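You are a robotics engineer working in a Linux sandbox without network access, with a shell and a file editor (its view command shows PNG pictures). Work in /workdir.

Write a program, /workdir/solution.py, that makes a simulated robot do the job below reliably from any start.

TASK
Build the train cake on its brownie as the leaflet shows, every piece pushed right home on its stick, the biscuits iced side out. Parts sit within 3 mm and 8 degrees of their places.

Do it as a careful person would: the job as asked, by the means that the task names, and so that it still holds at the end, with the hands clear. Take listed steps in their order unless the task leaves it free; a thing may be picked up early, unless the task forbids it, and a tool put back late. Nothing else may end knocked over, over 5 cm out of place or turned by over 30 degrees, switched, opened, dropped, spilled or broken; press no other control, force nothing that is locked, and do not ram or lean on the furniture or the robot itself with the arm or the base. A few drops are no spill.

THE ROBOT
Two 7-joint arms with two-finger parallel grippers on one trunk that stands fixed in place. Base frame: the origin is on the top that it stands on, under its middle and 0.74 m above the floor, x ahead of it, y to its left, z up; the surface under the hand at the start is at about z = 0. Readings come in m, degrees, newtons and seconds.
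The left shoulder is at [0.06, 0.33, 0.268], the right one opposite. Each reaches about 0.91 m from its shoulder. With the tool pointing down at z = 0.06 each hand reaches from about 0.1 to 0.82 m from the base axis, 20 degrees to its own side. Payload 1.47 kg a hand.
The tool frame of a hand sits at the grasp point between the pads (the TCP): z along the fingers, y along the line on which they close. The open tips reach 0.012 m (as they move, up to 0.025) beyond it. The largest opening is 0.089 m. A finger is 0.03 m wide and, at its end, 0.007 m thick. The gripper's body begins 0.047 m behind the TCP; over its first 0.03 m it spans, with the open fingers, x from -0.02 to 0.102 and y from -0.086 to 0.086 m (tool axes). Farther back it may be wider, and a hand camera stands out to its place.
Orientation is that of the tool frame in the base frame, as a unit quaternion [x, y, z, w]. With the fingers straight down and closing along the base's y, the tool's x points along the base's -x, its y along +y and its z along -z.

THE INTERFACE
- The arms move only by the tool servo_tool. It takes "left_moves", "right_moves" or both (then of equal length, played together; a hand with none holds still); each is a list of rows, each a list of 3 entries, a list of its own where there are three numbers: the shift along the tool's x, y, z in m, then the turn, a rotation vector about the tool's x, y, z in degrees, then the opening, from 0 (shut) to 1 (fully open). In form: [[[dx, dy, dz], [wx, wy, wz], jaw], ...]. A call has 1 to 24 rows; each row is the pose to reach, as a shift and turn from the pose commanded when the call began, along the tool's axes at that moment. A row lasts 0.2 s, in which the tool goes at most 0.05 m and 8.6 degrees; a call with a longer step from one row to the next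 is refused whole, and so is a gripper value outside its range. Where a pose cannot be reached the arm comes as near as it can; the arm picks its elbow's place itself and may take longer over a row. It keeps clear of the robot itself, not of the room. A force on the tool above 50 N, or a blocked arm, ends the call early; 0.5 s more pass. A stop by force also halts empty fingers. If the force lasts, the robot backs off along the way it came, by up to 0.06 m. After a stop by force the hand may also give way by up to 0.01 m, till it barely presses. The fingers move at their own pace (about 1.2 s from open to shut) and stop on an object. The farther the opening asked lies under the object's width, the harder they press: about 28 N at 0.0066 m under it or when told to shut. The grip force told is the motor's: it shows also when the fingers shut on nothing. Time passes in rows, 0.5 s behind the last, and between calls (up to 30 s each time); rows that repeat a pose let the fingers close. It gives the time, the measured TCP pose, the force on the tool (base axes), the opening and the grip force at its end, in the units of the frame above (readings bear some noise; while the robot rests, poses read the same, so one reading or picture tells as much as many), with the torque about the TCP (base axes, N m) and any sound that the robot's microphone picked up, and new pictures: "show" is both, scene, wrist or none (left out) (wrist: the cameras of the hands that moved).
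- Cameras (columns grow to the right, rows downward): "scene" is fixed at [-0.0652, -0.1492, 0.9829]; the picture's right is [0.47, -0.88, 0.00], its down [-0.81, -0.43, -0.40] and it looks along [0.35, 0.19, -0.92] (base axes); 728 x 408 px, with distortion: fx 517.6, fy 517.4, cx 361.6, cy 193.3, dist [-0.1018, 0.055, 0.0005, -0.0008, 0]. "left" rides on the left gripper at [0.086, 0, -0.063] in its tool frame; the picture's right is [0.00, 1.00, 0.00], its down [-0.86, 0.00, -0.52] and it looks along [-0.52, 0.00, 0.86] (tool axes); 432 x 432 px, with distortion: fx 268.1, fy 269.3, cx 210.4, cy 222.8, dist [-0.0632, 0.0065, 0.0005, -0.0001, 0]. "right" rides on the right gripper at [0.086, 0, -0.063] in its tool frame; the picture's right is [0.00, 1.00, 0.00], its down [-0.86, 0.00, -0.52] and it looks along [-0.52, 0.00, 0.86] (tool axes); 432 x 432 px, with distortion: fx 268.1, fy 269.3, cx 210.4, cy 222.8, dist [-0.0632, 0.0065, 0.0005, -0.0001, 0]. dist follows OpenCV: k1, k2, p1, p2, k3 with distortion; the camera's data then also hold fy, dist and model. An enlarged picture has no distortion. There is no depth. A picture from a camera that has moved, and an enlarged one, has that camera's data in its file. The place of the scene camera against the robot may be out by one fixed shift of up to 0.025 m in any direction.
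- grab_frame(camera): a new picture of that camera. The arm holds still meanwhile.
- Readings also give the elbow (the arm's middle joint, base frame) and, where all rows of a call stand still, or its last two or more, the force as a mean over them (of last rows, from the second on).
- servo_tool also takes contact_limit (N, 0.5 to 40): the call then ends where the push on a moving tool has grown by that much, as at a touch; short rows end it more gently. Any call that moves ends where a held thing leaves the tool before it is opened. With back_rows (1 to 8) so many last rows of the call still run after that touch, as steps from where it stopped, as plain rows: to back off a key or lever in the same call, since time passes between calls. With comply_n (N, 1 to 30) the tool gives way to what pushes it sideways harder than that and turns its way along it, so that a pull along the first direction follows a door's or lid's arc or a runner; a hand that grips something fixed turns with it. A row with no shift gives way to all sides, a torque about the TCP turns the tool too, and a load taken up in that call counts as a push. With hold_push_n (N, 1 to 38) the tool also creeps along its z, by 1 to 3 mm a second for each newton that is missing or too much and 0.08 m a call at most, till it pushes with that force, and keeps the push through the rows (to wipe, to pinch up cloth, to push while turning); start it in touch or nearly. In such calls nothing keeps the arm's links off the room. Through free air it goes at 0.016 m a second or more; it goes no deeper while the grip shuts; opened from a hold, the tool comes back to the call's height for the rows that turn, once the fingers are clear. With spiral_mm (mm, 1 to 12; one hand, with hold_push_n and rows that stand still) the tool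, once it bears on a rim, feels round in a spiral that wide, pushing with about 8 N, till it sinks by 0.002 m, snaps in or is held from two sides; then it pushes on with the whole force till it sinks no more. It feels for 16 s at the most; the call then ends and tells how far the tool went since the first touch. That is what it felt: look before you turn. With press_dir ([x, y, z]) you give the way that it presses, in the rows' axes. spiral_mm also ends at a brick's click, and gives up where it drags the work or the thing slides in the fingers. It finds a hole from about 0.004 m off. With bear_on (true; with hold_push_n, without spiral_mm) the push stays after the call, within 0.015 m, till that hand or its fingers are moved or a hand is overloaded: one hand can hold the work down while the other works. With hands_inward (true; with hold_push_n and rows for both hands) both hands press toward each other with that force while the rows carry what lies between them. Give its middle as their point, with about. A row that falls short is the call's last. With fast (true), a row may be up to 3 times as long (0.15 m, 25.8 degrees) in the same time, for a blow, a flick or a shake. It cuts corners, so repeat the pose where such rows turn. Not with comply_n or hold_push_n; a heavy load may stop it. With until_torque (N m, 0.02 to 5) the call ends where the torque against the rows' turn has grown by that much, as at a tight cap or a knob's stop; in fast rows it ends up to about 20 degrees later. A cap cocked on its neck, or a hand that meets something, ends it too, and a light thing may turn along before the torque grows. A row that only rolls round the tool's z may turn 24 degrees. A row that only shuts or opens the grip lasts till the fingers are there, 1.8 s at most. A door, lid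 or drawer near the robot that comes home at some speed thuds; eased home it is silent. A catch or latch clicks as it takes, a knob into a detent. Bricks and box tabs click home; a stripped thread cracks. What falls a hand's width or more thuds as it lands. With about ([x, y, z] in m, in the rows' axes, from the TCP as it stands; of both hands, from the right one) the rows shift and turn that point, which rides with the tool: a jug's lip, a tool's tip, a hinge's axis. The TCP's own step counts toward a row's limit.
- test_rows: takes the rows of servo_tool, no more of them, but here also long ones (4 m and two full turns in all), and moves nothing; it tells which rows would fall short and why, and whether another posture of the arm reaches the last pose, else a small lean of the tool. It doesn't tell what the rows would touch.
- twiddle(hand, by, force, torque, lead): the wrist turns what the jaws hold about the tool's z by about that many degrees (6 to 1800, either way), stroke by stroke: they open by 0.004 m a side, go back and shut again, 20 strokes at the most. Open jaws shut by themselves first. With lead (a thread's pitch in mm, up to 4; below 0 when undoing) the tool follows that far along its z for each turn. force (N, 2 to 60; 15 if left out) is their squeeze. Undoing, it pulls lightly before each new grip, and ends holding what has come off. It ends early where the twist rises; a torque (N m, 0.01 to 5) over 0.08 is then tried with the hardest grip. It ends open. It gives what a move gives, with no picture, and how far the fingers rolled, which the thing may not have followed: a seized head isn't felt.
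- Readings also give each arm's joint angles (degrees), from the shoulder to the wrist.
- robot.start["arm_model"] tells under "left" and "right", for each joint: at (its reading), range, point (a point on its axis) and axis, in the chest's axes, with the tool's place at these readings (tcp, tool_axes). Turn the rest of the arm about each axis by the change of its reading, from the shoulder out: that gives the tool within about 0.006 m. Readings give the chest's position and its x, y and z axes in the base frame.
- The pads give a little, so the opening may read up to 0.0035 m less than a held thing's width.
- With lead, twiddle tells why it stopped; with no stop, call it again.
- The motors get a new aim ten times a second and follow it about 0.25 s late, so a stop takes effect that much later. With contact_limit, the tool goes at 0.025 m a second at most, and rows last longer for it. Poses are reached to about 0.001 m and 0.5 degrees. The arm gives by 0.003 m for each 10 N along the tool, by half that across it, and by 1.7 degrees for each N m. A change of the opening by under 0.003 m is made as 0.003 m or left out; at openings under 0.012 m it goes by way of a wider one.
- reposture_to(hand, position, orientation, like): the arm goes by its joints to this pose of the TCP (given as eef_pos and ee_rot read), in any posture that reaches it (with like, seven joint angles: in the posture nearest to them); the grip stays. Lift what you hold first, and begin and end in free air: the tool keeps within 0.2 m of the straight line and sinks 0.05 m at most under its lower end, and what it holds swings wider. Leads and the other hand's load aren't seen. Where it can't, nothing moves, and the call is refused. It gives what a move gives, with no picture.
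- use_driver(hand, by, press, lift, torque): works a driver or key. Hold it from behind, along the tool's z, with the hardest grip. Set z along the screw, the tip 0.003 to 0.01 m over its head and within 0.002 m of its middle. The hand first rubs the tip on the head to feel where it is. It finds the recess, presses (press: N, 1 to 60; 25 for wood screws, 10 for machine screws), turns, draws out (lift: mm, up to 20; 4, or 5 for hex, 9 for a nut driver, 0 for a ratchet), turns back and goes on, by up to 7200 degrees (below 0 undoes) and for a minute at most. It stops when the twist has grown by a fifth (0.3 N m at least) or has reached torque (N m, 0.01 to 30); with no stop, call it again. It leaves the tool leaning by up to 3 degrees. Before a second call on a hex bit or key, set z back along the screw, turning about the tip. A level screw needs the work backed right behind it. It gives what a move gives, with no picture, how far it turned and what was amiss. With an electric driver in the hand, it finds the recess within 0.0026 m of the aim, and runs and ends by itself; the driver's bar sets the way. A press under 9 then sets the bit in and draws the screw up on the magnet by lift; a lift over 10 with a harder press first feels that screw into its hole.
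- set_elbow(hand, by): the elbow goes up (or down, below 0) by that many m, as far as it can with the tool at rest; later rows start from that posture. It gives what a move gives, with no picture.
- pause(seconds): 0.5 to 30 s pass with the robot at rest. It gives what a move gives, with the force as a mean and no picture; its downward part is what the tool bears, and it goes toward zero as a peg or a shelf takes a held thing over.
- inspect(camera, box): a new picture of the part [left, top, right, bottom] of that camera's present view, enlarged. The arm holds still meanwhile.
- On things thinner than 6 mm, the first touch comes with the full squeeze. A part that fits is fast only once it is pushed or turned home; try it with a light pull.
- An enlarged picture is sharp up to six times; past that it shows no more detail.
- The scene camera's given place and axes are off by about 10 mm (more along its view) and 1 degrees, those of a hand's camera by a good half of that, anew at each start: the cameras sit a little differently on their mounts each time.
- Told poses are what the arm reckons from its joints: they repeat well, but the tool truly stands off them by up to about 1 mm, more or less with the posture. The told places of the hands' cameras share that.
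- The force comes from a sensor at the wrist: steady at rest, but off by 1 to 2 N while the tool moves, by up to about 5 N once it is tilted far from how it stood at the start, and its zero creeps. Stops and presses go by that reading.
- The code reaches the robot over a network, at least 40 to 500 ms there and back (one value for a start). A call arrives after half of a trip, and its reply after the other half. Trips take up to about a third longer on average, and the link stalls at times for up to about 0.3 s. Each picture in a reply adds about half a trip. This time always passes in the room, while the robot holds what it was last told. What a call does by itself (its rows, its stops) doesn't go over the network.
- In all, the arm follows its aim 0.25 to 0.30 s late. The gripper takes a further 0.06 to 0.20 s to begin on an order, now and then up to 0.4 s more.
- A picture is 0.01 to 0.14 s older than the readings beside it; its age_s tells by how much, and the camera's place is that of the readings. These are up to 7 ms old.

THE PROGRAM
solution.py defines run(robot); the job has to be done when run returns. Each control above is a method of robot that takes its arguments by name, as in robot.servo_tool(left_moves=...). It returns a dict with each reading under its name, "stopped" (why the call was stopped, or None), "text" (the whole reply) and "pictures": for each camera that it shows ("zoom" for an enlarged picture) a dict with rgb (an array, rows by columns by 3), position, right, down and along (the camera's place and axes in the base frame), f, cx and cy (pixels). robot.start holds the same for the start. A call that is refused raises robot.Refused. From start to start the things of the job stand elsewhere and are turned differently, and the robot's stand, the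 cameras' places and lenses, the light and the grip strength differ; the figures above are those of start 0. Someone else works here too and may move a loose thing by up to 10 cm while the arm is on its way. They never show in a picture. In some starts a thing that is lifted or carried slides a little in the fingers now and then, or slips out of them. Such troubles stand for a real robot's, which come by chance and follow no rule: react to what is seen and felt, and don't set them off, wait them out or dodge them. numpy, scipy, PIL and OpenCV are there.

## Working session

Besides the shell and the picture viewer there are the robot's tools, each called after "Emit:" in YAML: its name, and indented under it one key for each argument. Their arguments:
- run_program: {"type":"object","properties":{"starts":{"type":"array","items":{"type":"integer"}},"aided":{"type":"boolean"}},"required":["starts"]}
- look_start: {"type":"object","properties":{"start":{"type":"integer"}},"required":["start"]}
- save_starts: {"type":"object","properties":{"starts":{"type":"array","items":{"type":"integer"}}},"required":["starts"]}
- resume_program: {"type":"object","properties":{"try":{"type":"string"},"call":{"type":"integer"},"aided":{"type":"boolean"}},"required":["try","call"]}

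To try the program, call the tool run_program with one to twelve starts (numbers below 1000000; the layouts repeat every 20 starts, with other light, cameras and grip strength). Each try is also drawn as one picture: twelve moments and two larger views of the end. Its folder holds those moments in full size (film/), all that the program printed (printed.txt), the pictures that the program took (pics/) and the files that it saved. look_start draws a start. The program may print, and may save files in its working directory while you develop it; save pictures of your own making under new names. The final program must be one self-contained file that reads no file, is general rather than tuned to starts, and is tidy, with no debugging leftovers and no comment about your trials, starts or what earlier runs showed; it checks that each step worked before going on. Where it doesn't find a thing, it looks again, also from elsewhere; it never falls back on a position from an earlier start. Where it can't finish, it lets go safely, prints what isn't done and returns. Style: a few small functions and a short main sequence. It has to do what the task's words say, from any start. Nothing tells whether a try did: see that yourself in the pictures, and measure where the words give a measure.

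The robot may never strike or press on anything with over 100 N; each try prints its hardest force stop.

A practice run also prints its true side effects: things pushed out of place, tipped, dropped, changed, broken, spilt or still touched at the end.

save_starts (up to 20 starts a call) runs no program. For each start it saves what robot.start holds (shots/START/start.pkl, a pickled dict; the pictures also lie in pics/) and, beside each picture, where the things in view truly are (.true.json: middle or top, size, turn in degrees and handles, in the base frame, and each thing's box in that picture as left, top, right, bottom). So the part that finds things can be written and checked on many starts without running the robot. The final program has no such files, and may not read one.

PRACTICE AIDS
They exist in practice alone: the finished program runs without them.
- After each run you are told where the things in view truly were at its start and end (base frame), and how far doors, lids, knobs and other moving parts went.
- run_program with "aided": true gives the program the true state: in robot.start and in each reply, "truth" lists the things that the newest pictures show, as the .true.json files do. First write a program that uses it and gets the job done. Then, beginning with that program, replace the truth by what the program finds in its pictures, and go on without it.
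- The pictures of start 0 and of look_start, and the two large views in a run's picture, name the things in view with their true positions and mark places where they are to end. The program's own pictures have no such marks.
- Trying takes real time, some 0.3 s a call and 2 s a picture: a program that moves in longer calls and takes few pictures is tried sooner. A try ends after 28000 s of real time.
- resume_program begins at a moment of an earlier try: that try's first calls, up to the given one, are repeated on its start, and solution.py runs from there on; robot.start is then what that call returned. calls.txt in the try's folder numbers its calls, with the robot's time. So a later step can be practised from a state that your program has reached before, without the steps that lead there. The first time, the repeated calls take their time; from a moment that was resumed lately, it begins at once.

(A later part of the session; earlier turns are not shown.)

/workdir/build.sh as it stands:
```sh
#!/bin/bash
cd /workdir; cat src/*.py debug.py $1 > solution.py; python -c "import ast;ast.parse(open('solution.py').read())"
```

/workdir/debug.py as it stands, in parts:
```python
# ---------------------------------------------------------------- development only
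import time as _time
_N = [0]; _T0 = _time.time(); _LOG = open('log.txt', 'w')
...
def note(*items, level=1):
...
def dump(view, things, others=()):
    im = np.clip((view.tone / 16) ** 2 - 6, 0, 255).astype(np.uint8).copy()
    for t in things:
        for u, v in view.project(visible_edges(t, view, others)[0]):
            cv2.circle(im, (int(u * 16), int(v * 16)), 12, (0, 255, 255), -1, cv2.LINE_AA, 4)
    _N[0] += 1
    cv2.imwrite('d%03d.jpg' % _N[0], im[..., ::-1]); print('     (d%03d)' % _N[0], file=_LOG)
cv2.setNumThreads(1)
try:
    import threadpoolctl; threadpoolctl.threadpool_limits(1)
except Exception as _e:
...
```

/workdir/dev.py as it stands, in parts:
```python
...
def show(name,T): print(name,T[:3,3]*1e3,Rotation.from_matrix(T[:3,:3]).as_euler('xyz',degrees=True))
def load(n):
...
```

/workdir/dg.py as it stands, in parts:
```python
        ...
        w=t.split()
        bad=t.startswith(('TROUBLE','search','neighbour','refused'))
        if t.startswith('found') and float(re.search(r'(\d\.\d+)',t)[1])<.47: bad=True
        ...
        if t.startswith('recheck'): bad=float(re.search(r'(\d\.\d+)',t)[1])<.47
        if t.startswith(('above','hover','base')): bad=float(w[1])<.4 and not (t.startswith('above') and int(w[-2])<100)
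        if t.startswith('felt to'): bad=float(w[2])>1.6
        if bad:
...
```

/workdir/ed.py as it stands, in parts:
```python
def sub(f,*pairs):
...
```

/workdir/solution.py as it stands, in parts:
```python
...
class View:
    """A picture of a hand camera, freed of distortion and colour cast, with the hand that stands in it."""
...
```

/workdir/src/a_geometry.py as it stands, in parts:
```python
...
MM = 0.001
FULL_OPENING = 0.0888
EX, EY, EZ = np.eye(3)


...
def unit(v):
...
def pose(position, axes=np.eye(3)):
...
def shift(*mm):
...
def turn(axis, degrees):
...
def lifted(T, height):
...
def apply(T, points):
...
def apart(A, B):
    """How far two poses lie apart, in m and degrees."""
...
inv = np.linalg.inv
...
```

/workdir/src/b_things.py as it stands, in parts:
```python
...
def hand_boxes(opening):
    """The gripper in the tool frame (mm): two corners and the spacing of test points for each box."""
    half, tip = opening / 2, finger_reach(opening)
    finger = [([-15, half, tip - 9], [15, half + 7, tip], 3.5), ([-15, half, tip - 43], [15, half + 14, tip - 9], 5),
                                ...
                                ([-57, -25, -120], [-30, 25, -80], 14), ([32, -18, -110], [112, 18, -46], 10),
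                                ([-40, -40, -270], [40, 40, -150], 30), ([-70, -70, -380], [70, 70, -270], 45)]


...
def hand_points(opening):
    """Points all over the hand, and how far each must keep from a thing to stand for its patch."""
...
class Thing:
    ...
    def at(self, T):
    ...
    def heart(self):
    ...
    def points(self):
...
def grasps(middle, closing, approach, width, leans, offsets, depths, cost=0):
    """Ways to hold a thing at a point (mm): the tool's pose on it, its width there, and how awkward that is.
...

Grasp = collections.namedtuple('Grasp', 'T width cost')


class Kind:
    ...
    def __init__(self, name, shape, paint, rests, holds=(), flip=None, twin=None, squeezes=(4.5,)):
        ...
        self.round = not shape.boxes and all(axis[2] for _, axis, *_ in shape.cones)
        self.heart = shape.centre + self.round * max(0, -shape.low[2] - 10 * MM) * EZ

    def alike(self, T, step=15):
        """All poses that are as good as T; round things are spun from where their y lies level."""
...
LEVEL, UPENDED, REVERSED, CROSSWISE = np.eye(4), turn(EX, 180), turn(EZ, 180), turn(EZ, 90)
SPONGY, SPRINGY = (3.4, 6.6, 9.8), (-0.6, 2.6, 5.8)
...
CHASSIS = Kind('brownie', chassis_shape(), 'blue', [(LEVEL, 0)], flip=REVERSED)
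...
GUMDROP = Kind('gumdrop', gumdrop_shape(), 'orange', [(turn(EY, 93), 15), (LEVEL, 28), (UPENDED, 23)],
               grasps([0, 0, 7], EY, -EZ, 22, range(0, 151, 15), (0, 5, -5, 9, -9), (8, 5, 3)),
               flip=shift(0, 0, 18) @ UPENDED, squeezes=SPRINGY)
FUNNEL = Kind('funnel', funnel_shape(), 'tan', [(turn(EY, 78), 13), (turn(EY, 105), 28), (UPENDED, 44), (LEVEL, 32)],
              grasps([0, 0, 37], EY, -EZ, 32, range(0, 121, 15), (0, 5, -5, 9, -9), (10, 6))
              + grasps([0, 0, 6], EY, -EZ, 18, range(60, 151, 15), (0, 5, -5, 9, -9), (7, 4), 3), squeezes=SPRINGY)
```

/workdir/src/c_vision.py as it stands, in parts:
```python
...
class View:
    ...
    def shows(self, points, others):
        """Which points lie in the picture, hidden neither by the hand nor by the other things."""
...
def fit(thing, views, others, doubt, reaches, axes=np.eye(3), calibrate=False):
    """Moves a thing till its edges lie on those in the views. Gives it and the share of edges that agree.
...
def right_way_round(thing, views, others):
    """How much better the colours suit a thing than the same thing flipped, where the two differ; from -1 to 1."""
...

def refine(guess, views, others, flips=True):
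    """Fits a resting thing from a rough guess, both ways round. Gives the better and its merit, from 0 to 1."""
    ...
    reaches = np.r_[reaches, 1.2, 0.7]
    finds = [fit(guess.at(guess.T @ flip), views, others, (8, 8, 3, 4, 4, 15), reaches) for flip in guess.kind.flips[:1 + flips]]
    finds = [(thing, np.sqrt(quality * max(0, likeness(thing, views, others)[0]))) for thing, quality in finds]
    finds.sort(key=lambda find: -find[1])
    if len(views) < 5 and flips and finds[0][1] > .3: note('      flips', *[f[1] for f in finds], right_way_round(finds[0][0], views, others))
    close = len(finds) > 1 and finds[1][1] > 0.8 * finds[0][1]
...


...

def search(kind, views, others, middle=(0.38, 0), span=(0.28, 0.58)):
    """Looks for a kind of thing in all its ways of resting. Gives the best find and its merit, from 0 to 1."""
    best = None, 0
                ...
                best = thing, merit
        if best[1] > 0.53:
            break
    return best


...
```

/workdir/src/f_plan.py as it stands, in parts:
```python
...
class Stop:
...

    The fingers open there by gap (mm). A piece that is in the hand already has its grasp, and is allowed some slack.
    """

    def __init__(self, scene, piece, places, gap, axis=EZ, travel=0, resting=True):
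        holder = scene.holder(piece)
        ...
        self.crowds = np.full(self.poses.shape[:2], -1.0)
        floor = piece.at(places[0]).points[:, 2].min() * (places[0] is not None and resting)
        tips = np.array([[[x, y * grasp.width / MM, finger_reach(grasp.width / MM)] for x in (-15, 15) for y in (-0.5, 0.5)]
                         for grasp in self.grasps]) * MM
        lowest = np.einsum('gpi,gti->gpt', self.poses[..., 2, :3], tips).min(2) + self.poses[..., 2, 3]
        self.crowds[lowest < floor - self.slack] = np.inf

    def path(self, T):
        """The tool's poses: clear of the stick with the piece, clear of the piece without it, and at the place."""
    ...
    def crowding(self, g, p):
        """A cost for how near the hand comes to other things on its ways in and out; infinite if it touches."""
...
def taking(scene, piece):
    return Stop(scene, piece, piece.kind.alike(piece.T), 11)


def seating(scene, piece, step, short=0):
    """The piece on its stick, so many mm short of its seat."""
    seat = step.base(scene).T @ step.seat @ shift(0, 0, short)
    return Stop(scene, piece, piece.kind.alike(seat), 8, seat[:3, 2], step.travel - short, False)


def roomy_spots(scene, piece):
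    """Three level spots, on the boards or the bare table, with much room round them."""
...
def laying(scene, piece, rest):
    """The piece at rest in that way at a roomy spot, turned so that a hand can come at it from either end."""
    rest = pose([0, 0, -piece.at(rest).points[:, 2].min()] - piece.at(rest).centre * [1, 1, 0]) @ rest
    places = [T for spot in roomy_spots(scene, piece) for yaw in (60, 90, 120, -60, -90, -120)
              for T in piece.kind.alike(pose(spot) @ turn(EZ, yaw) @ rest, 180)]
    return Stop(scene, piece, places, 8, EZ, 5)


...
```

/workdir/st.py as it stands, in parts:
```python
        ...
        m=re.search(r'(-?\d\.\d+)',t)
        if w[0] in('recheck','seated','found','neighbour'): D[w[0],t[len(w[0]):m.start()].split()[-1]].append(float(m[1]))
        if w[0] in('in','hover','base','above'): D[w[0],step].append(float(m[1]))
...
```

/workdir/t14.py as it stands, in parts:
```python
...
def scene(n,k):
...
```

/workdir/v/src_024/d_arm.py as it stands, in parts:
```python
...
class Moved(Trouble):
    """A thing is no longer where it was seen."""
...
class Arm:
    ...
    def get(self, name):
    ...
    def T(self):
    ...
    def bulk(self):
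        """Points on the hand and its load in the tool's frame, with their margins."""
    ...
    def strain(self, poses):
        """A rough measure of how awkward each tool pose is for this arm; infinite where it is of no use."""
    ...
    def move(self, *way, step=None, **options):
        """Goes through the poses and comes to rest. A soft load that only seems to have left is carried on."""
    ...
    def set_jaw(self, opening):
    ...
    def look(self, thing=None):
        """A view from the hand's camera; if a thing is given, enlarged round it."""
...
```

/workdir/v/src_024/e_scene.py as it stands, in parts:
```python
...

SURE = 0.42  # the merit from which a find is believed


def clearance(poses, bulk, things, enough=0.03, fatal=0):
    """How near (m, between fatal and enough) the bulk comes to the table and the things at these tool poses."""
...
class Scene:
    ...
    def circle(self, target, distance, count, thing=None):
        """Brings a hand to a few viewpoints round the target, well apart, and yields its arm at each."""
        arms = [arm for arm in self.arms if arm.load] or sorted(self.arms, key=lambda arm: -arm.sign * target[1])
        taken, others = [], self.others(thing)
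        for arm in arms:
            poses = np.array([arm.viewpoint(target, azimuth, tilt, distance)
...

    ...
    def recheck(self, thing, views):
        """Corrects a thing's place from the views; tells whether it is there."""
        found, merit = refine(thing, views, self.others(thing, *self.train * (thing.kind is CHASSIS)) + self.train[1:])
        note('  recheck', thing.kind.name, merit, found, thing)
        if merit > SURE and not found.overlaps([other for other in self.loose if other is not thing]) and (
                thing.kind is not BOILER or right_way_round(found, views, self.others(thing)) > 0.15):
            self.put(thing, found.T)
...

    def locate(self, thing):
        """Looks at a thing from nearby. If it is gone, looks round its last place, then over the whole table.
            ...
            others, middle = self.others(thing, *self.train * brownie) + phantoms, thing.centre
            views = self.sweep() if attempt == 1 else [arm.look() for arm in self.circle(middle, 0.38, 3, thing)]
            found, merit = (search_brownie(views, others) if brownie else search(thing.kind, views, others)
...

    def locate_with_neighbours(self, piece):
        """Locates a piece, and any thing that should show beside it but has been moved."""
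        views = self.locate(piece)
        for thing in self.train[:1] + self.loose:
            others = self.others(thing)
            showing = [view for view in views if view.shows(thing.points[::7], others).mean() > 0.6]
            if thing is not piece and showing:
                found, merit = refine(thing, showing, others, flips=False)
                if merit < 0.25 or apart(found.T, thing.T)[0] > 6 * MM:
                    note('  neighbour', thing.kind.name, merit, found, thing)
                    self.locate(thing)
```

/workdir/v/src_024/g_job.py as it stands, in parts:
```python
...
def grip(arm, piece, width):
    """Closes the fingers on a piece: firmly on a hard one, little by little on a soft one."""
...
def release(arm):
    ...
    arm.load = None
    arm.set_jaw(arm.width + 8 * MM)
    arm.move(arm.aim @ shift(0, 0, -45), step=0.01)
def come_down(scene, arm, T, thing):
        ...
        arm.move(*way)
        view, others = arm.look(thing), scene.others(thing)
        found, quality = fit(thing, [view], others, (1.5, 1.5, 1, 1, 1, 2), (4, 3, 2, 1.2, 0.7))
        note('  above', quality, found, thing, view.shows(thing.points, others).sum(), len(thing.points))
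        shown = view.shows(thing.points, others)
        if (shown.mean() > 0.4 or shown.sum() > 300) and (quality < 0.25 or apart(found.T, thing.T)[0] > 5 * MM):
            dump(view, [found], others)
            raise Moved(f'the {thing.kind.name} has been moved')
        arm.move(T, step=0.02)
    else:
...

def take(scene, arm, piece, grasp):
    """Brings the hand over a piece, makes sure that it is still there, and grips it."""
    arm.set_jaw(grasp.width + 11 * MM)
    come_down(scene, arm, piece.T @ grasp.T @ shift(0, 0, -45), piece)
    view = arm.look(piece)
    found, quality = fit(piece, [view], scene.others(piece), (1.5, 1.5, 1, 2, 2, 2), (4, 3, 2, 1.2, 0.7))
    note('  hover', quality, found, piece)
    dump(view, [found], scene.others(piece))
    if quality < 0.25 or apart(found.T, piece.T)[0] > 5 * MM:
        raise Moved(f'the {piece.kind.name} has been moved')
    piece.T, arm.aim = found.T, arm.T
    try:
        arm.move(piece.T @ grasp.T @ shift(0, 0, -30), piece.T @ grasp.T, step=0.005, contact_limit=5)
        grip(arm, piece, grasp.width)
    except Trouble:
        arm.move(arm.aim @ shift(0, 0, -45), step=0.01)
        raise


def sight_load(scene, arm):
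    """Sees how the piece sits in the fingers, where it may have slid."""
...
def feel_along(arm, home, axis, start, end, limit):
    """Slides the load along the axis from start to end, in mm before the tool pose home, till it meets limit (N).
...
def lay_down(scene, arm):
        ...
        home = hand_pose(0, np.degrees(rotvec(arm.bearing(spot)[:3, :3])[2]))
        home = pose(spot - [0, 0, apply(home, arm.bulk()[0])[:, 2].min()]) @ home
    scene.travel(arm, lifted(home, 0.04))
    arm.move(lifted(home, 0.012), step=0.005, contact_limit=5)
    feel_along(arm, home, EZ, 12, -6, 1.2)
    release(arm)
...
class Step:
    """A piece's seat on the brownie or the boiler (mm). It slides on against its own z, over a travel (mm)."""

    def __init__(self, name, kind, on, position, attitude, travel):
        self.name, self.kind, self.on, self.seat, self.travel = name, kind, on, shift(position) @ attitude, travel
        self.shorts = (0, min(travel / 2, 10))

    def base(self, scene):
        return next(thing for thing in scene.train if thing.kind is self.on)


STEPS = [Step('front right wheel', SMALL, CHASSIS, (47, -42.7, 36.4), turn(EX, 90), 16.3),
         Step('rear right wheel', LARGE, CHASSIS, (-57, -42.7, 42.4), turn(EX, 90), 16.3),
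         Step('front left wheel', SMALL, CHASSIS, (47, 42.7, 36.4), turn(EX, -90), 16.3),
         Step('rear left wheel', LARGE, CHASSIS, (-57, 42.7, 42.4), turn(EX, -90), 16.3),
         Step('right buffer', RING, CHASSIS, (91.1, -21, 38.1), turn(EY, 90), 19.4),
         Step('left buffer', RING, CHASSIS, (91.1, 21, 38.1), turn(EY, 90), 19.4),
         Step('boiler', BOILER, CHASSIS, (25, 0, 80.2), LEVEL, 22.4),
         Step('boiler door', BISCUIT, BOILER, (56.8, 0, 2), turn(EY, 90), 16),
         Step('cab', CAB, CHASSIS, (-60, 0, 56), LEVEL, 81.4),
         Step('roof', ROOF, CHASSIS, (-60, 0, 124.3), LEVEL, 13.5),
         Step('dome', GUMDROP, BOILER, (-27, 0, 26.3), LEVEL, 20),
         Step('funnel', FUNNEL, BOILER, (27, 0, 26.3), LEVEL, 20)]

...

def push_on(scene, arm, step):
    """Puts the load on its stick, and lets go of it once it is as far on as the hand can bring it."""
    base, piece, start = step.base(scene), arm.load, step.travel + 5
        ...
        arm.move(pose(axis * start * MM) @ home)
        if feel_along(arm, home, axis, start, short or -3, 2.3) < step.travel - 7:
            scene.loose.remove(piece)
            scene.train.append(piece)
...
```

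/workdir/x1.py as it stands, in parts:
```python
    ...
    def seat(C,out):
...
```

```bash
cd /workdir && export OMP_NUM_THREADS=1 OPENBLAS_NUM_THREADS=1 && cat > t15.py <<'E'
"""per grasp costs: t15.py LAYOUT STEP REST YAW"""
from t14 import *
n,k,i,yaw=map(int,sys.argv[1:5])
sc,p,st=scene(n,k)
if i>=0:
    rest=p.kind.rests[i];rest=pose([0,0,-p.at(rest).points[:,2].min()]-p.at(rest).centre*[1,1,0])@rest
    p.T=pose(roomy_spots(sc,p)[0])@turn(EZ,yaw)@rest
show('chassis',sc.train[0].T)
stops=[taking(sc,p)]+[seating(sc,p,st,s) for s in st.shorts]
for g,gr in enumerate(p.kind.grasps):
    row=[]
    for s in stops:
        st_=np.min([a.strain(s.poses[g]) for a in sc.arms],0);best=np.inf
        for q in np.argsort(st_):
            if st_[q]>=best: break
            if s.crowds[g,q]<np.inf: best=min(best,st_[q]+s.crowding(g,q))
        row.append(best)
        if row[0]==np.inf: break
    cam=apply(gr.T,np.array([.086,0,-.063]))
    if row[0]<np.inf: print(g,'z-lean %.0f view %.0f'%(np.degrees(np.arccos(-gr.T[2,2])),np.degrees(np.arccos(unit(cam)[2]))),inv(gr.T)[:3,3]*1e3,'cost %.1f'%gr.cost,np.array(row))
E
python t15.py 0 4 1 20 | head -30; python t15.py 5 10 -1 0 | head -50
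```

```text
chassis [253.  19.  -0.] [   0.    0. -179.]
11 z-lean 165 view 146 [-9.5   0.   20.91] cost 2.2 [ 3. inf inf]
17 z-lean 165 view 146 [-12.     0.    20.91] cost 3.5 [2.09  inf  inf]
35 z-lean 165 view 123 [ 9.5   0.   20.91] cost 2.2 [3.08  inf  inf]
41 z-lean 165 view 124 [12.   -0.   20.91] cost 3.5 [2.17  inf  inf]
59 z-lean 150 view 161 [-12.     0.    20.91] cost 3.5 [3.55  inf  inf]
83 z-lean 150 view 109 [12.    0.   20.91] cost 3.5 [3.68  inf  inf]
101 z-lean 135 view 176 [-12.     0.    20.91] cost 3.5 [5.43  inf  inf]
143 z-lean 120 view 169 [-12.     0.    20.91] cost 3.5 [7.8 inf inf]
332 z-lean 60 view 11 [-12.    -0.    20.91] cost 3.5 [7.8 inf inf]
374 z-lean 45 view 4 [-12.    -0.    20.91] cost 3.5 [5.43  inf  inf]
398 z-lean 30 view 71 [12.    0.   20.91] cost 3.5 [3.68  inf  inf]
416 z-lean 30 view 19 [-12.    -0.    20.91] cost 3.5 [3.55  inf  inf]
434 z-lean 15 view 57 [ 9.5   0.   20.91] cost 2.2 [3.08  inf  inf]
440 z-lean 15 view 56 [12.    0.   20.91] cost 3.5 [2.17  inf  inf]
452 z-lean 15 view 34 [-9.5  -0.   20.91] cost 2.2 [ 3. inf inf]
458 z-lean 15 view 34 [-12.     0.    20.91] cost 3.5 [2.09  inf  inf]
464 z-lean 60 view 11 [-12.8   -0.    22.71] cost 4.7 [6.72  inf  inf]
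468 z-lean 45 view 4 [-12.8   -0.    22.71] cost 4.7 [3.97  inf  inf]
470 z-lean 120 view 169 [-12.8    0.    22.71] cost 4.7 [6.72  inf  inf]
474 z-lean 135 view 176 [-12.8    0.    22.71] cost 4.7 [3.97  inf  inf]
chassis [321.  -4.   0.] [  0.   0. 179.]
110 z-lean 45 view 89 [-0.05  0.   26.81] cost 1.5 [6.54  inf  inf]
115 z-lean 45 view 91 [-4.05  0.   24.81] cost 1.4 [4.68  inf  inf]
116 z-lean 45 view 90 [-4.05  0.   26.81] cost 2.1 [4.13  inf  inf]
128 z-lean 60 view 15 [-1.06  0.   25.36] cost 1.5 [4.86  inf  inf]
133 z-lean 60 view 16 [ 2.94  0.   23.36] cost 1.4 [4.96  inf  inf]
134 z-lean 60 view 17 [ 2.94  0.   25.36] cost 2.1 [4.33  inf  inf]
140 z-lean 60 view 104 [ 1.06  0.   25.36] cost 1.5 [2.88  inf  inf]
145 z-lean 60 view 106 [-2.94  0.   23.36] cost 1.4 [2.58  inf  inf]
146 z-lean 60 view 105 [-2.94  0.   25.36] cost 2.1 [2.08  inf  inf]
151 z-lean 75 view 27 [-6.76  0.   21.67] cost 0.7 [5.94  inf  inf]
152 z-lean 75 view 28 [-6.76  0.   23.67] cost 1.4 [3.97  inf  inf]
155 z-lean 75 view 27 [-11.76   0.    23.67] cost 1.5 [5.31  inf  inf]
157 z-lean 75 view 29 [-1.76  0.   21.67] cost 0.8 [4.23  inf  inf]
158 z-lean 75 view 30 [-1.76  0.   23.67] cost 1.5 [3.52  inf  inf]
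162 z-lean 75 view 29 [ 2.24  0.   18.67] cost 0.7 [6.18  inf  inf]
163 z-lean 75 view 30 [ 2.24  0.   21.67] cost 1.4 [3.72  inf  inf]
164 z-lean 75 view 31 [ 2.24  0.   23.67] cost 2.1 [3.41  inf  inf]
166 z-lean 75 view 118 [ 6.76  0.   21.67] cost 0.7 [3.41  inf  inf]
167 z-lean 75 view 117 [ 6.76  0.   23.67] cost 1.4 [1.44  inf  inf]
169 z-lean 75 view 120 [ 1.76  0.   21.67] cost 0.8 [1.65  inf  inf]
170 z-lean 75 view 119 [ 1.76  0.   23.67] cost 1.5 [0.95  inf  inf]
173 z-lean 75 view 116 [11.76  0.   23.67] cost 1.5 [2.82  inf  inf]
174 z-lean 75 view 122 [-2.24  0.   18.67] cost 0.7 [3.55  inf  inf]
175 z-lean 75 view 121 [-2.24  0.   21.67] cost 1.4 [1.11  inf  inf]
176 z-lean 75 view 121 [-2.24  0.   23.67] cost 2.1 [0.8 inf inf]
180 z-lean 90 view 41 [-7.    0.   16.86] cost 0.0 [5.22  inf  inf]
181 z-lean 90 view 42 [-7.    0.   19.86] cost 0.7 [3.65  inf  inf]
182 z-lean 90 view 42 [-7.    0.   21.86] cost 1.4 [3.46  inf  inf]
183 z-lean 90 view 39 [-12.     0.    16.86] cost 0.1 [5.52  inf  inf]
184 z-lean 90 view 40 [-12.     0.    19.86] cost 0.8 [3.64  inf  inf]
185 z-lean 90 view 41 [-12.     0.    21.86] cost 1.5 [3.43  inf  inf]
186 z-lean 90 view 42 [-2.    0.   16.86] cost 0.1 [4.98  inf  inf]
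187 z-lean 90 view 43 [-2.    0.   19.86] cost 0.8 [3.66  inf  inf]
188 z-lean 90 view 44 [-2.    0.   21.86] cost 1.5 [3.5 inf inf]
189 z-lean 90 view 38 [-16.     0.    16.86] cost 0.7 [5.8 inf inf]
190 z-lean 90 view 39 [-16.     0.    19.86] cost 1.4 [3.65  inf  inf]
191 z-lean 90 view 40 [-16.     0.    21.86] cost 2.1 [3.4 inf inf]
192 z-lean 90 view 44 [ 2.    0.   16.86] cost 0.7 [4.82  inf  inf]
193 z-lean 90 view 45 [ 2.    0.   19.86] cost 1.4 [3.67  inf  inf]
194 z-lean 90 view 45 [ 2.    0.   21.86] cost 2.1 [3.54  inf  inf]
195 z-lean 90 view 135 [ 7.    0.   16.86] cost 0.0 [2.1 inf inf]
196 z-lean 90 view 134 [ 7.    0.   19.86] cost 0.7 [0.52  inf  inf]
197 z-lean 90 view 133 [ 7.    0.   21.86] cost 1.4 [0.34  inf  inf]
198 z-lean 90 view 136 [ 2.    0.   16.86] cost 0.1 [1.82  inf  inf]
199 z-lean 90 view 135 [ 2.    0.   19.86] cost 0.8 [0.5 inf inf]
200 z-lean 90 view 135 [ 2.    0.   21.86] cost 1.5 [0.34  inf  inf]
201 z-lean 90 view 133 [12.    0.   16.86] cost 0.1 [2.43  inf  inf]
202 z-lean 90 view 132 [12.    0.   19.86] cost 0.8 [0.56  inf  inf]
203 z-lean 90 view 131 [12.    0.   21.86] cost 1.5 [0.34  inf  inf]
```

```bash
cd /workdir && export OMP_NUM_THREADS=1 OPENBLAS_NUM_THREADS=1 && cat > t16.py <<'E'
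from t14 import *
sc,p,st=scene(5,10)
for g in (116,146,140):
  for short in (10,13):
    s=seating(sc,p,st,short);gr=s.grasps[g]
    for q in range(0,24,3):
        out,back,T=s.path(s.poses[g,q]);e=hand_points(gr.width+s.gap)
        print(g,short,q,'az %.0f'%np.degrees(np.arctan2(-T[1,2],-T[0,2])),[round(float(a.strain(T)),1) for a in sc.arms],{(o.kind.name if o.kind else 'fix'):round(c*1e3,1) for o in s.obstacles if (c:=clearance([T],e,[o],fatal=-1))<.002})
E
python t16.py | head -34
```

```text
116 10 0 az 179 [3.6, 3.6] {'boiler': np.float64(0.7), 'fix': np.float64(-40.2)}
116 10 3 az -136 [3.7, inf] {'boiler': np.float64(-3.5)}
116 10 6 az -91 [4.2, 4.0] {'boiler': np.float64(0.2), 'cab': np.float64(1.9), 'roof': np.float64(-0.1)}
116 10 9 az -46 [4.4, 3.6] {'boiler': np.float64(-3.5), 'cab': np.float64(-7.2), 'roof': np.float64(-6.2)}
116 10 12 az -1 [4.1, 4.0] {'boiler': np.float64(0.7), 'cab': np.float64(-0.9), 'roof': np.float64(-5.4)}
116 10 15 az 44 [3.6, 4.3] {'boiler': np.float64(-3.5), 'cab': np.float64(-7.2), 'roof': np.float64(-6.2)}
116 10 18 az 89 [4.0, 4.2] {'boiler': np.float64(0.2), 'cab': np.float64(1.9), 'roof': np.float64(-0.1)}
116 10 21 az 134 [inf, 3.7] {'boiler': np.float64(-3.5)}
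116 13 0 az 179 [3.6, 3.6] {'fix': np.float64(-40.2)}
116 13 3 az -136 [3.7, inf] {'boiler': np.float64(-0.8)}
116 13 6 az -91 [4.2, 4.0] {'cab': np.float64(1.9), 'roof': np.float64(-0.1)}
116 13 9 az -46 [4.4, 3.6] {'boiler': np.float64(-0.8), 'cab': np.float64(-7.2), 'roof': np.float64(-5.8)}
116 13 12 az -1 [4.1, 4.0] {'cab': np.float64(-0.5), 'roof': np.float64(-5.0)}
116 13 15 az 44 [3.6, 4.3] {'boiler': np.float64(-0.8), 'cab': np.float64(-7.2), 'roof': np.float64(-5.8)}
116 13 18 az 89 [4.0, 4.2] {'cab': np.float64(1.9), 'roof': np.float64(-0.1)}
116 13 21 az 134 [inf, 3.7] {'boiler': np.float64(-0.8)}
146 10 0 az 179 [6.1, 6.0] {'boiler': np.float64(-2.1), 'chocolate biscuit': np.float64(-2.5), 'fix': np.float64(-43.6)}
146 10 3 az -136 [6.3, 11.8] {'boiler': np.float64(-6.5), 'fix': np.float64(-45.8)}
146 10 6 az -91 [7.0, 6.3] {'boiler': np.float64(-4.7), 'cab': np.float64(1.9), 'roof': np.float64(-0.1)}
146 10 9 az -46 [7.2, 6.1] {'brownie': np.float64(-3.6), 'boiler': np.float64(-6.5), 'cab': np.float64(-10.9), 'roof': np.float64(-7.0), 'leaflet': np.float64(-1.6)}
146 10 12 az -1 [6.8, 6.7] {'brownie': np.float64(-2.9), 'boiler': np.float64(-2.1), 'cab': np.float64(-7.0), 'roof': np.float64(-7.0), 'leaflet': np.float64(-9.5)}
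146 10 15 az 44 [6.1, 7.2] {'brownie': np.float64(-3.6), 'boiler': np.float64(-6.5), 'cab': np.float64(-10.9), 'roof': np.float64(-7.0)}
146 10 18 az 89 [6.2, 6.9] {'boiler': np.float64(-4.7), 'cab': np.float64(1.9), 'roof': np.float64(-0.1)}
146 10 21 az 134 [inf, 6.3] {'boiler': np.float64(-6.5), 'fix': np.float64(-42.2)}
146 13 0 az 179 [6.1, 6.0] {'boiler': np.float64(0.4), 'chocolate biscuit': np.float64(-0.3), 'fix': np.float64(-43.6)}
146 13 3 az -136 [6.3, 11.8] {'boiler': np.float64(-3.5), 'fix': np.float64(-45.8)}
146 13 6 az -91 [7.0, 6.3] {'boiler': np.float64(-2.5), 'cab': np.float64(1.9), 'roof': np.float64(-0.1)}
146 13 9 az -46 [7.2, 6.1] {'brownie': np.float64(-2.6), 'boiler': np.float64(-3.5), 'cab': np.float64(-8.9), 'roof': np.float64(-6.5), 'leaflet': np.float64(-0.1)}
146 13 12 az -1 [6.8, 6.7] {'brownie': np.float64(-2.1), 'boiler': np.float64(0.4), 'cab': np.float64(-4.0), 'roof': np.float64(-6.5), 'leaflet': np.float64(-8.8)}
146 13 15 az 44 [6.1, 7.2] {'brownie': np.float64(-2.6), 'boiler': np.float64(-3.5), 'cab': np.float64(-8.9), 'roof': np.float64(-6.5)}
146 13 18 az 89 [6.2, 6.9] {'boiler': np.float64(-2.5), 'cab': np.float64(1.9), 'roof': np.float64(-0.1)}
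146 13 21 az 134 [inf, 6.3] {'boiler': np.float64(-3.5), 'fix': np.float64(-42.2)}
140 10 0 az 179 [6.1, 6.0] {'boiler': np.float64(0.8), 'chocolate biscuit': np.float64(-0.7), 'fix': np.float64(-45.3)}
140 10 3 az -136 [6.3, 11.7] {'boiler': np.float64(-2.8), 'fix': np.float64(-44.0)}
```

```bash
cd /workdir && export OMP_NUM_THREADS=1 OPENBLAS_NUM_THREADS=1 && python - <<'E'
from ed import sub
sub('b_things.py',
('([-70, -70, -380], [70, 70, -270], 45)','([-60, -60, -320], [60, 60, -270], 40)'),
('''Grasp = collections.namedtuple('Grasp', 'T width cost')
''','''def showing_stick(holds):
    """Those grasps in which the hand's camera sees a piece's stick; the more from the side, the better."""
    slopes = [unit(apply(grasp.T, CAMERA))[2] for grasp in holds]
    return [grasp._replace(cost=grasp.cost + 20 * max(0, slope - 0.45)) for grasp, slope in zip(holds, slopes) if slope < 0.8]


Grasp = collections.namedtuple('Grasp', 'T width cost')
'''),
('''               grasps([0, 0, 7], EY, -EZ, 22, range(0, 151, 15), (0, 5, -5, 9, -9), (8, 5, 3)),
''','''               showing_stick(grasps([0, 0, 7], EY, -EZ, 22, (0, 22, 34, *range(45, 151, 15)), (0, 5, -5, 9, -9), (8, 5, 3))),
'''),
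('''              grasps([0, 0, 37], EY, -EZ, 32, range(0, 121, 15), (0, 5, -5, 9, -9), (10, 6))
              + grasps([0, 0, 6], EY, -EZ, 18, range(60, 151, 15), (0, 5, -5, 9, -9), (7, 4), 3), squeezes=SPRINGY)''',
'''              showing_stick(grasps([0, 0, 37], EY, -EZ, 32, range(0, 121, 15), (0, 5, -5, 9, -9), (10, 6))
                            + grasps([0, 0, 6], EY, -EZ, 18, range(60, 151, 15), (0, 5, -5, 9, -9), (7, 4), 3)),
              squeezes=SPRINGY)'''))
sub('a_geometry.py',('FULL_OPENING = 0.0888\n','FULL_OPENING = 0.0888\nCAMERA = np.array([0.086, 0, -0.063])  # in the tool\'s frame\n'))
sub('f_plan.py',
('''    The fingers open there by gap (mm). A piece that is in the hand already has its grasp, and is allowed some slack.
''','''    The fingers open there by gap (mm), and may reach under the piece by so many mm. A piece that is in the hand
    already has its grasp, and is allowed some slack.
'''),
('gap, axis=EZ, travel=0, resting=True):','gap, under, axis=EZ, travel=0):'),
('''        floor = piece.at(places[0]).points[:, 2].min() * (places[0] is not None and resting)
''','''        floors = (self.places[:, 2, :3] @ piece.at(LEVEL).points.T).min(1) - under * MM + self.places[:, 2, 3]
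'''),
('self.crowds[lowest < floor - self.slack]','self.crowds[lowest < floors - self.slack]'),
('piece.kind.alike(piece.T), 11)','piece.kind.alike(piece.T), 11, 0)'),
('piece.kind.alike(seat), 8, seat[:3, 2], step.travel - short, False)','piece.kind.alike(seat), 6, 30, seat[:3, 2], step.travel - short)'),
('''    """The piece at rest in that way at a roomy spot, turned so that a hand can come at it from either end."""
    rest = pose([0, 0, -piece''','''    """The piece just above a roomy spot, to rest there in that way, turned so that a hand can come at either end."""
    rest = pose([0, 0, 6 * MM - piece'''),
('places, 8, EZ, 5)','places, 6, 6)'))
sub('g_job.py',
('''    """A piece's seat on the brownie or the boiler (mm). It slides on against its own z, over a travel (mm)."""

    def __init__(self, name, kind, on, position, attitude, travel):
        self.name, self.kind, self.on, self.seat, self.travel = name, kind, on, shift(position) @ attitude, travel
        self.shorts = (0, min(travel / 2, 10))
''','''    """A piece's seat on the brownie or the boiler (mm). It slides on against its own z, over a travel (mm).

    Let go of so many mm short of the seat, it still stays on.
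    """

    def __init__(self, name, kind, on, position, attitude, travel, short):
        self.name, self.kind, self.on, self.seat = name, kind, on, shift(position) @ attitude
        self.travel, self.shorts = travel, (0, short)
'''),
('36.4), turn(EX, 90), 16.3)','36.4), turn(EX, 90), 16.3, 8)'),('42.4), turn(EX, 90), 16.3)','42.4), turn(EX, 90), 16.3, 8)'),
('36.4), turn(EX, -90), 16.3)','36.4), turn(EX, -90), 16.3, 8)'),('42.4), turn(EX, -90), 16.3)','42.4), turn(EX, -90), 16.3, 8)'),
('-21, 38.1), turn(EY, 90), 19.4)','-21, 38.1), turn(EY, 90), 19.4, 9.5)'),(' 21, 38.1), turn(EY, 90), 19.4)',' 21, 38.1), turn(EY, 90), 19.4, 9.5)'),
('LEVEL, 22.4)','LEVEL, 22.4, 10)'),('turn(EY, 90), 16),','turn(EY, 90), 16, 8),'),('LEVEL, 81.4)','LEVEL, 81.4, 10)'),('LEVEL, 13.5)','LEVEL, 13.5, 6)'),
('(-27, 0, 26.3), LEVEL, 20)','(-27, 0, 26.3), LEVEL, 20, 12)'),('(27, 0, 26.3), LEVEL, 20)','(27, 0, 26.3), LEVEL, 20, 12)'),
('''    arm.move(lifted(home, 0.012), step=0.005, contact_limit=5)
    feel_along(arm, home, EZ, 12, -6, 1.2)''','''    arm.move(lifted(home, 0.006), step=0.005, contact_limit=5)
    feel_along(arm, lifted(home, -0.006), EZ, 12, -6, 1.2)'''),
('home = pose(spot - [0, 0, apply(home, arm.bulk()[0])[:, 2].min()]) @ home','home = pose(spot + [0, 0, 0.006 - apply(home, arm.bulk()[0])[:, 2].min()]) @ home'),
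('arm.set_jaw(arm.width + 8 * MM)','arm.set_jaw(arm.width + 6 * MM)'))
E
(for n in 5 14 17 0 3 9; do python t14.py $n 10 -1; done; python t14.py 0 10 0 2;python t14.py 3 10 0 ) > v/a.txt & (python t14.py 0 4 1; python t14.py 3 5 1; for n in 0 3 7 11 17; do python t14.py $n 11 -1; done; python t14.py 0 11 1 2 3) > v/b.txt; wait; cat v/a.txt v/b.txt
```

```text
5 dome rest -1 yaw 20 SEAT short 12 r g[-4 27] c2.1 (lean 48 s3.7 c0.4) (lean 45 s4.0 c1.6) 4s
14 dome rest -1 yaw 20 SEAT short 12 l g[-4 27] c2.1 (lean 48 s4.1 c0.4) (lean 45 s3.9 c1.6) 4s
0 dome rest -1 yaw 20 SEAT short 0 r g[12 28] c2.7 (lean 22 s1.0 c0.2) (lean 22 s1.1 c0.9) 2s
3 dome rest -1 yaw 20 SEAT short 0 r g[12 28] c2.7 (lean 22 s1.0 c0.0) (lean 22 s1.1 c0.9) 2s
9 dome rest -1 yaw 20 SEAT short 0 r g[12 28] c2.7 (lean 22 s1.0 c0.0) (lean 22 s1.1 c0.9) 2s
0 dome rest 0 yaw 20 lay0 r g[-2 20] c2.9 (lean 12 s0.3 c0.4) (lean 12 s0.3 c0.0) -> SEAT short 12 r g[ 6 25] c1.4 (lean 33 s4.8 c0.1) (lean 60 s6.1 c0.3) 5s
0 dome rest 0 yaw 130 SEAT short 12 r g[-4 27] c2.1 (lean 48 s3.8 c0.3) (lean 45 s4.1 c1.6) 4s
0 dome rest 2 yaw 20 lay0 r g[-3 18] c2.1 (lean 60 s5.9 c0.3) (lean 27 s1.4 c0.6) -> SEAT short 12 r g[ 6 25] c1.4 (lean 33 s2.9 c0.1) (lean 60 s6.1 c0.3) 3s
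0 dome rest 2 yaw 130 lay0 r g[-3 18] c2.1 (lean 60 s5.8 c0.2) (lean 27 s1.4 c0.6) -> SEAT short 12 r g[ 6 25] c1.4 (lean 33 s2.9 c0.1) (lean 60 s6.1 c0.3) 3s
3 dome rest 0 yaw 20 lay0 l g[ 7 20] c0.7 (lean 3 s1.8 c0.2) (lean 3 s0.8 c0.0) -> SEAT short 12 l g[ 0 27] c1.5 (lean 48 s3.9 c0.1) (lean 45 s3.6 c0.5) 5s
3 dome rest 0 yaw 130 SEAT short 12 l g[ 0 27] c1.5 (lean 48 s4.0 c2.0) (lean 45 s3.6 c0.5) 4s
0 right buffer rest 1 yaw 20 lay0 l g[-13  23] c4.7 (lean 60 s8.0 c0.6) (lean 30 s1.6 c2.7) -> SEAT short 0 l g[12 18] c2.8 (lean 0 s0.1 c0.0) (lean 0 s0.1 c0.8) 5s
0 right buffer rest 1 yaw 130 lay0 l g[-13  23] c4.7 (lean 60 s8.3 c0.6) (lean 30 s1.6 c2.7) -> SEAT short 0 l g[12 18] c2.8 (lean 0 s0.1 c0.0) (lean 0 s0.1 c0.8) 5s
3 left buffer rest 1 yaw 20 SEAT short 0 l g[-13  23] c4.7 (lean 60 s6.3 c0.6) (lean 30 s1.9 c0.6) 1s
3 left buffer rest 1 yaw 130 SEAT short 0 l g[-13  23] c4.7 (lean 60 s6.3 c0.6) (lean 30 s1.9 c0.6) 1s
0 funnel rest -1 yaw 20 SEAT short 0 r g[21 44] c0.8 (lean 33 s2.1 c0.1) (lean 45 s3.4 c0.0) 0s
3 funnel rest -1 yaw 20 SEAT short 0 r g[21 44] c0.8 (lean 33 s2.9 c0.1) (lean 45 s3.5 c0.0) 0s
7 funnel rest -1 yaw 20 lay0 l g[14 18] c4.4 (lean 60 s5.8 c0.0) (lean 42 s3.2 c0.8) -> SEAT short 0 l g[21 40] c0.1 (lean 33 s1.9 c0.0) (lean 45 s3.4 c0.0) 1s
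11 funnel rest -1 yaw 20 SEAT short 0 l g[21 44] c0.8 (lean 22 s0.8 c0.1) (lean 45 s3.3 c0.0) 0s
0 funnel rest 1 yaw 20 SEAT short 0 l g[23 33] c0.7 (lean 45 s7.1 c0.2) (lean 60 s6.0 c0.0) 0s
0 funnel rest 1 yaw 130 SEAT short 0 l g[23 37] c1.4 (lean 47 s4.9 c1.8) (lean 60 s5.9 c0.1) 1s
0 funnel rest 2 yaw 20 lay0 l g[-9 14] c3.1 (lean 45 s3.3 c0.2) (lean 57 s5.3 c0.5) -> SEAT short 0 r g[21 40] c0.1 (lean 33 s2.6 c0.0) (lean 45 s3.4 c0.0) 0s
0 funnel rest 2 yaw 130 lay0 l g[-9 17] c3.8 (lean 45 s3.5 c0.2) (lean 57 s5.4 c0.2) -> SEAT short 0 r g[21 40] c0.1 (lean 33 s2.6 c0.0) (lean 45 s3.4 c0.0) 1s
0 funnel rest 3 yaw 20 SEAT short 0 l g[13 46] c0.1 (lean 30 s1.5 c0.0) (lean 30 s1.6 c0.0) 0s
0 funnel rest 3 yaw 130 SEAT short 0 l g[13 46] c0.1 (lean 30 s1.5 c0.0) (lean 30 s1.6 c0.0) 0sTraceback (most recent call last):
  File "/workdir/t14.py", line 35, in <module>
    sc,p,st=scene(n,k);t=time.time()
            ~~~~~^^^^^
  File "/workdir/t14.py", line 10, in scene
    seat=st.base(sc).T@st.seat;p=min([t for t in sc.loose if t.kind is st.kind],key=lambda t:apart(t.T,seat)[0])
                                 ~~~^^^^^^^^^^^^^^^^^^^^^^^^^^^^^^^^^^^^^^^^^^^^^^^^^^^^^^^^^^^^^^^^^^^^^^^^^^^^
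ValueError: min() iterable argument is empty
Traceback (most recent call last):
  File "/workdir/t14.py", line 35, in <module>
    sc,p,st=scene(n,k);t=time.time()
            ~~~~~^^^^^
  File "/workdir/t14.py", line 10, in scene
    seat=st.base(sc).T@st.seat;p=min([t for t in sc.loose if t.kind is st.kind],key=lambda t:apart(t.T,seat)[0])
                                 ~~~^^^^^^^^^^^^^^^^^^^^^^^^^^^^^^^^^^^^^^^^^^^^^^^^^^^^^^^^^^^^^^^^^^^^^^^^^^^^
ValueError: min() iterable argument is empty
```

```bash
cd /workdir && export OMP_NUM_THREADS=1 OPENBLAS_NUM_THREADS=1 && grep -h -A14 '===== funnel' runs/024_start*/log.txt | grep 'grip' | tr -s ' ' | cut -d' ' -f3- | tr '\n' ';'; python - <<'E'
from ed import sub
sub('e_scene.py',
('''SURE = 0.42  # the merit from which a find is believed
''','''SURE, CLEAR = 0.42, 0.6  # the merits from which a find is believed, and from which no better one is looked for
'''),
('''        taken, others = [], self.others(thing)
''','''        taken, others = [], self.others(thing) if thing else []
'''),
('''        found, merit = refine(thing, views, self.others(thing, *self.train * (thing.kind is CHASSIS)) + self.train[1:])
''','''        others = self.others(thing)
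        found, merit = refine(thing, views, others)
        if merit < CLEAR and thing.kind is not CHASSIS:
            found, merit = max((found, merit), search(thing.kind, views, others, thing.heart[:2], (0.04, 0.04), CLEAR),
                               key=lambda find: find[1])
'''),
('''right_way_round(found, views, self.others(thing)) > 0.15''','''right_way_round(found, views, others) > 0.15'''),
('''self.circle(middle, 0.38, 3, thing)]''','''self.circle(middle, 0.38, 3)]'''),
('''    def locate_with_neighbours(self, piece):
        """Locates a piece, and any thing that should show beside it but has been moved."""
        views = self.locate(piece)
        for thing in self.train[:1] + self.loose:
            others = self.others(thing)
            showing = [view for view in views if view.shows(thing.points[::7], others).mean() > 0.6]
            if thing is not piece and showing:
                found, merit = refine(thing, showing, others, flips=False)
                if merit < 0.25 or apart(found.T, thing.T)[0] > 6 * MM:
                    note('  neighbour', thing.kind.name, merit, found, thing)
                    self.locate(thing)
''','''    def confirm(self, thing, view):
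        """A thing's place, slightly corrected from one view. Raises Moved if it should show there and doesn't."""
        others = self.others(thing)
        shown = view.shows(thing.points, others)
        if shown.mean() < 0.4 and shown.sum() < 300:
            return thing.T
        found, quality = fit(thing, [view], others, (1.5, 1.5, 1, 1.5, 1.5, 2), (4, 3, 2, 1.2, 0.7))
        note('  confirm', thing.kind.name, quality, found, thing)
        if quality < 0.3 or apart(found.T, thing.T)[0] > 5 * MM:
            dump(view, [found], others)
            raise Moved(f'the {thing.kind.name} has been moved')
        return found.T

    def locate_with_neighbours(self, piece):
        """Locates a piece, and any thing that should show near it but has been moved."""
        views = self.locate(piece)
        for thing in self.train[:1] + self.loose:
            view = max(views, key=lambda view: view.shows(thing.points[::7], self.others(thing)).mean())
            try:
                if np.linalg.norm(thing.centre - piece.centre) < thing.shape.radius + 0.2:
                    self.confirm(thing, view)
            except Moved:
                self.locate(thing)
'''))
sub('c_vision.py',
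('''def search(kind, views, others, middle=(0.38, 0), span=(0.28, 0.58)):
    """Looks for a kind of thing in all its ways of resting. Gives the best find and its merit, from 0 to 1."""''',
'''def search(kind, views, others, middle=(0.38, 0), span=(0.28, 0.58), enough=0.53):
    """Looks for a kind of thing in its ways of resting, till a find has enough merit. Gives the best and its merit."""'''),
('if best[1] > 0.53:','if best[1] > enough:'),
('def refine(guess, views, others, flips=True):','def refine(guess, views, others):'),
('for flip in guess.kind.flips[:1 + flips]]','for flip in guess.kind.flips]'),
('if len(views) < 5 and flips and finds','if len(views) < 5 and finds'))
sub('g_job.py',
('''        view, others = arm.look(thing), scene.others(thing)
        found, quality = fit(thing, [view], others, (1.5, 1.5, 1, 1, 1, 2), (4, 3, 2, 1.2, 0.7))
        note('  above', quality, found, thing, view.shows(thing.points, others).sum(), len(thing.points))
        shown = view.shows(thing.points, others)
        if (shown.mean() > 0.4 or shown.sum() > 300) and (quality < 0.25 or apart(found.T, thing.T)[0] > 5 * MM):
            dump(view, [found], others)
            raise Moved(f'the {thing.kind.name} has been moved')
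''','''        scene.confirm(thing, arm.look(thing))
'''),
('''    view = arm.look(piece)
    found, quality = fit(piece, [view], scene.others(piece), (1.5, 1.5, 1, 2, 2, 2), (4, 3, 2, 1.2, 0.7))
    note('  hover', quality, found, piece)
    dump(view, [found], scene.others(piece))
    if quality < 0.25 or apart(found.T, piece.T)[0] > 5 * MM:
        raise Moved(f'the {piece.kind.name} has been moved')
    piece.T, arm.aim = found.T, arm.T
    try:
        arm.move(piece.T @ grasp.T @ shift(0, 0, -30), piece.T @ grasp.T, step=0.005, contact_limit=5)
        grip(arm, piece, grasp.width)
    except Trouble:
        arm.move(arm.aim @ shift(0, 0, -45), step=0.01)
        raise
''','''    view = arm.look(piece)
    piece.T, arm.aim = scene.confirm(piece, view), arm.T
    dump(view, [piece], scene.others(piece))
    try:
        close_in(arm, piece.T @ grasp.T)
        grip(arm, piece, grasp.width)
    except Trouble:
        arm.refused.append(piece.T @ grasp.T)
        arm.move(arm.aim @ shift(0, 0, -45), step=0.01)
        raise
'''),
('''def take(scene, arm, piece, grasp):
''','''def close_in(arm, T):
    """Slides the open fingers round a piece. If their tips meet the ground just before, they stay a little higher."""
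    try:
        arm.move(T @ shift(0, 0, -30), T, step=0.005, contact_limit=5)
    except Trouble:
        note('  touched', (arm.T - T)[:3, 3] * 1e3, arm.get('contact_force'))
        if apart(arm.T, T)[0] > 3 * MM:
            raise
        arm.move(lifted(arm.T, MM))


def take(scene, arm, piece, grasp):
'''),
('''def push_on(scene, arm, step):
''','''def slide_on(scene, arm, step, home, axis, short):
    """Slides the load along its stick; tells whether it went on. A piece that can swivel is watched for a miss."""
    start, entered, held = step.travel + 5, step.travel - 6, arm.held
    try:
        if arm.load.kind.swivels:
            feel_along(arm, home, axis, start, entered, 2.3)
            sight_load(scene, arm)
            distance, degrees = apart(arm.held, held)
            if distance > 4 * MM or degrees > 14:
                return False
            start = entered
        return feel_along(arm, home, axis, start, short or -3, 2.3) < step.travel - 7
    except Trouble:
        if arm.gripping:
            arm.move(pose(axis * (step.travel + 5) * MM) @ home, step=0.004)
            raise
        return True


def push_on(scene, arm, step):
'''),
('''        if feel_along(arm, home, axis, start, short or -3, 2.3) < step.travel - 7:
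''','''        if slide_on(scene, arm, step, home, axis, short):
'''))
sub('b_things.py',('''        self.heart = shape''','''        self.swivels = self.round and self.soft
        self.heart = shape'''))
E
cat ed.py
```

```text
-0.60 32.80 0.00;2.60 31.20 3.90;-0.60 32.40 0.00;2.60 31.20 3.50;-0.60 32.00 0.00;2.60 31.30 3.70;-0.60 32.80 0.10;2.60 31.20 2.60;-0.60 32.90 0.10;2.60 31.30 2.80;-0.60 18.60 0.10;2.60 17.50 4.10;def sub(f,*pairs):
    p='/workdir/src/'+f;s=open(p).read()
    for a,b in pairs:
        assert a in s,(f,a)
        s=s.replace(a,b)
    open(p,'w').write(s)
```

```bash
cd /workdir && export OMP_NUM_THREADS=1 OPENBLAS_NUM_THREADS=1 && python - <<'E'
from ed import sub
sub('g_job.py',('''            feel_along(arm, home, axis, start, entered, 2.3)
''','''            out = feel_along(arm, home, axis, start, entered, 2.3)
'''),('if distance > 4 * MM or degrees > 14:','if out > entered or distance > 4 * MM or degrees > 14:'))
s=open('debug.py').read()
s=s.replace('''    _N[0] += 1
''','''    _N[0] += 1
    tag = lambda t: (t.kind.name if t.kind else None, t.T)
    _D[_N[0]] = dict(told=view.told, T=view.T, f=view.f, hand=[(h.T, h.shape.boxes[0][0][1] * 2) for h in view.hand], things=[tag(t) for t in things], others=[tag(t) for t in others], eye=inv(view.told) @ view.T, balance=view.balance)
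    _pickle.dump(_D, open('dumps.pkl', 'wb'))
''').replace('import time as _time','import time as _time, pickle as _pickle\n_D = {}')
s+='''
_init = View.__init__
def _init2(self, picture, eye, balance, hand):
    _init(self, picture, eye, balance, hand); self.balance = balance
View.__init__ = _init2
'''
open('debug.py','w').write(s)
s=open('dg.py').read()
s=s.replace("'refused'))","'refused','touched','no plan'))").replace("if t.startswith(('above','hover','base')): bad=float(w[1])<.4 and not (t.startswith('above') and int(w[-2])<100)","if t.startswith(('confirm','base')): bad=float(re.search(r'(\\d\\.\\d+)',t)[1])<.45").replace("bad=float(w[2])>1.6","bad=float(w[2])>1.6 and float(w[2])!=14")
open('dg.py','w').write(s)
s=open('st.py').read().replace("'neighbour')","'confirm')");open('st.py','w').write(s)
E
./build.sh && python -m pyflakes solution.py 2>/dev/null | head; python -c "import solution" && rm -f log.txt
```

```text
(no output)
```

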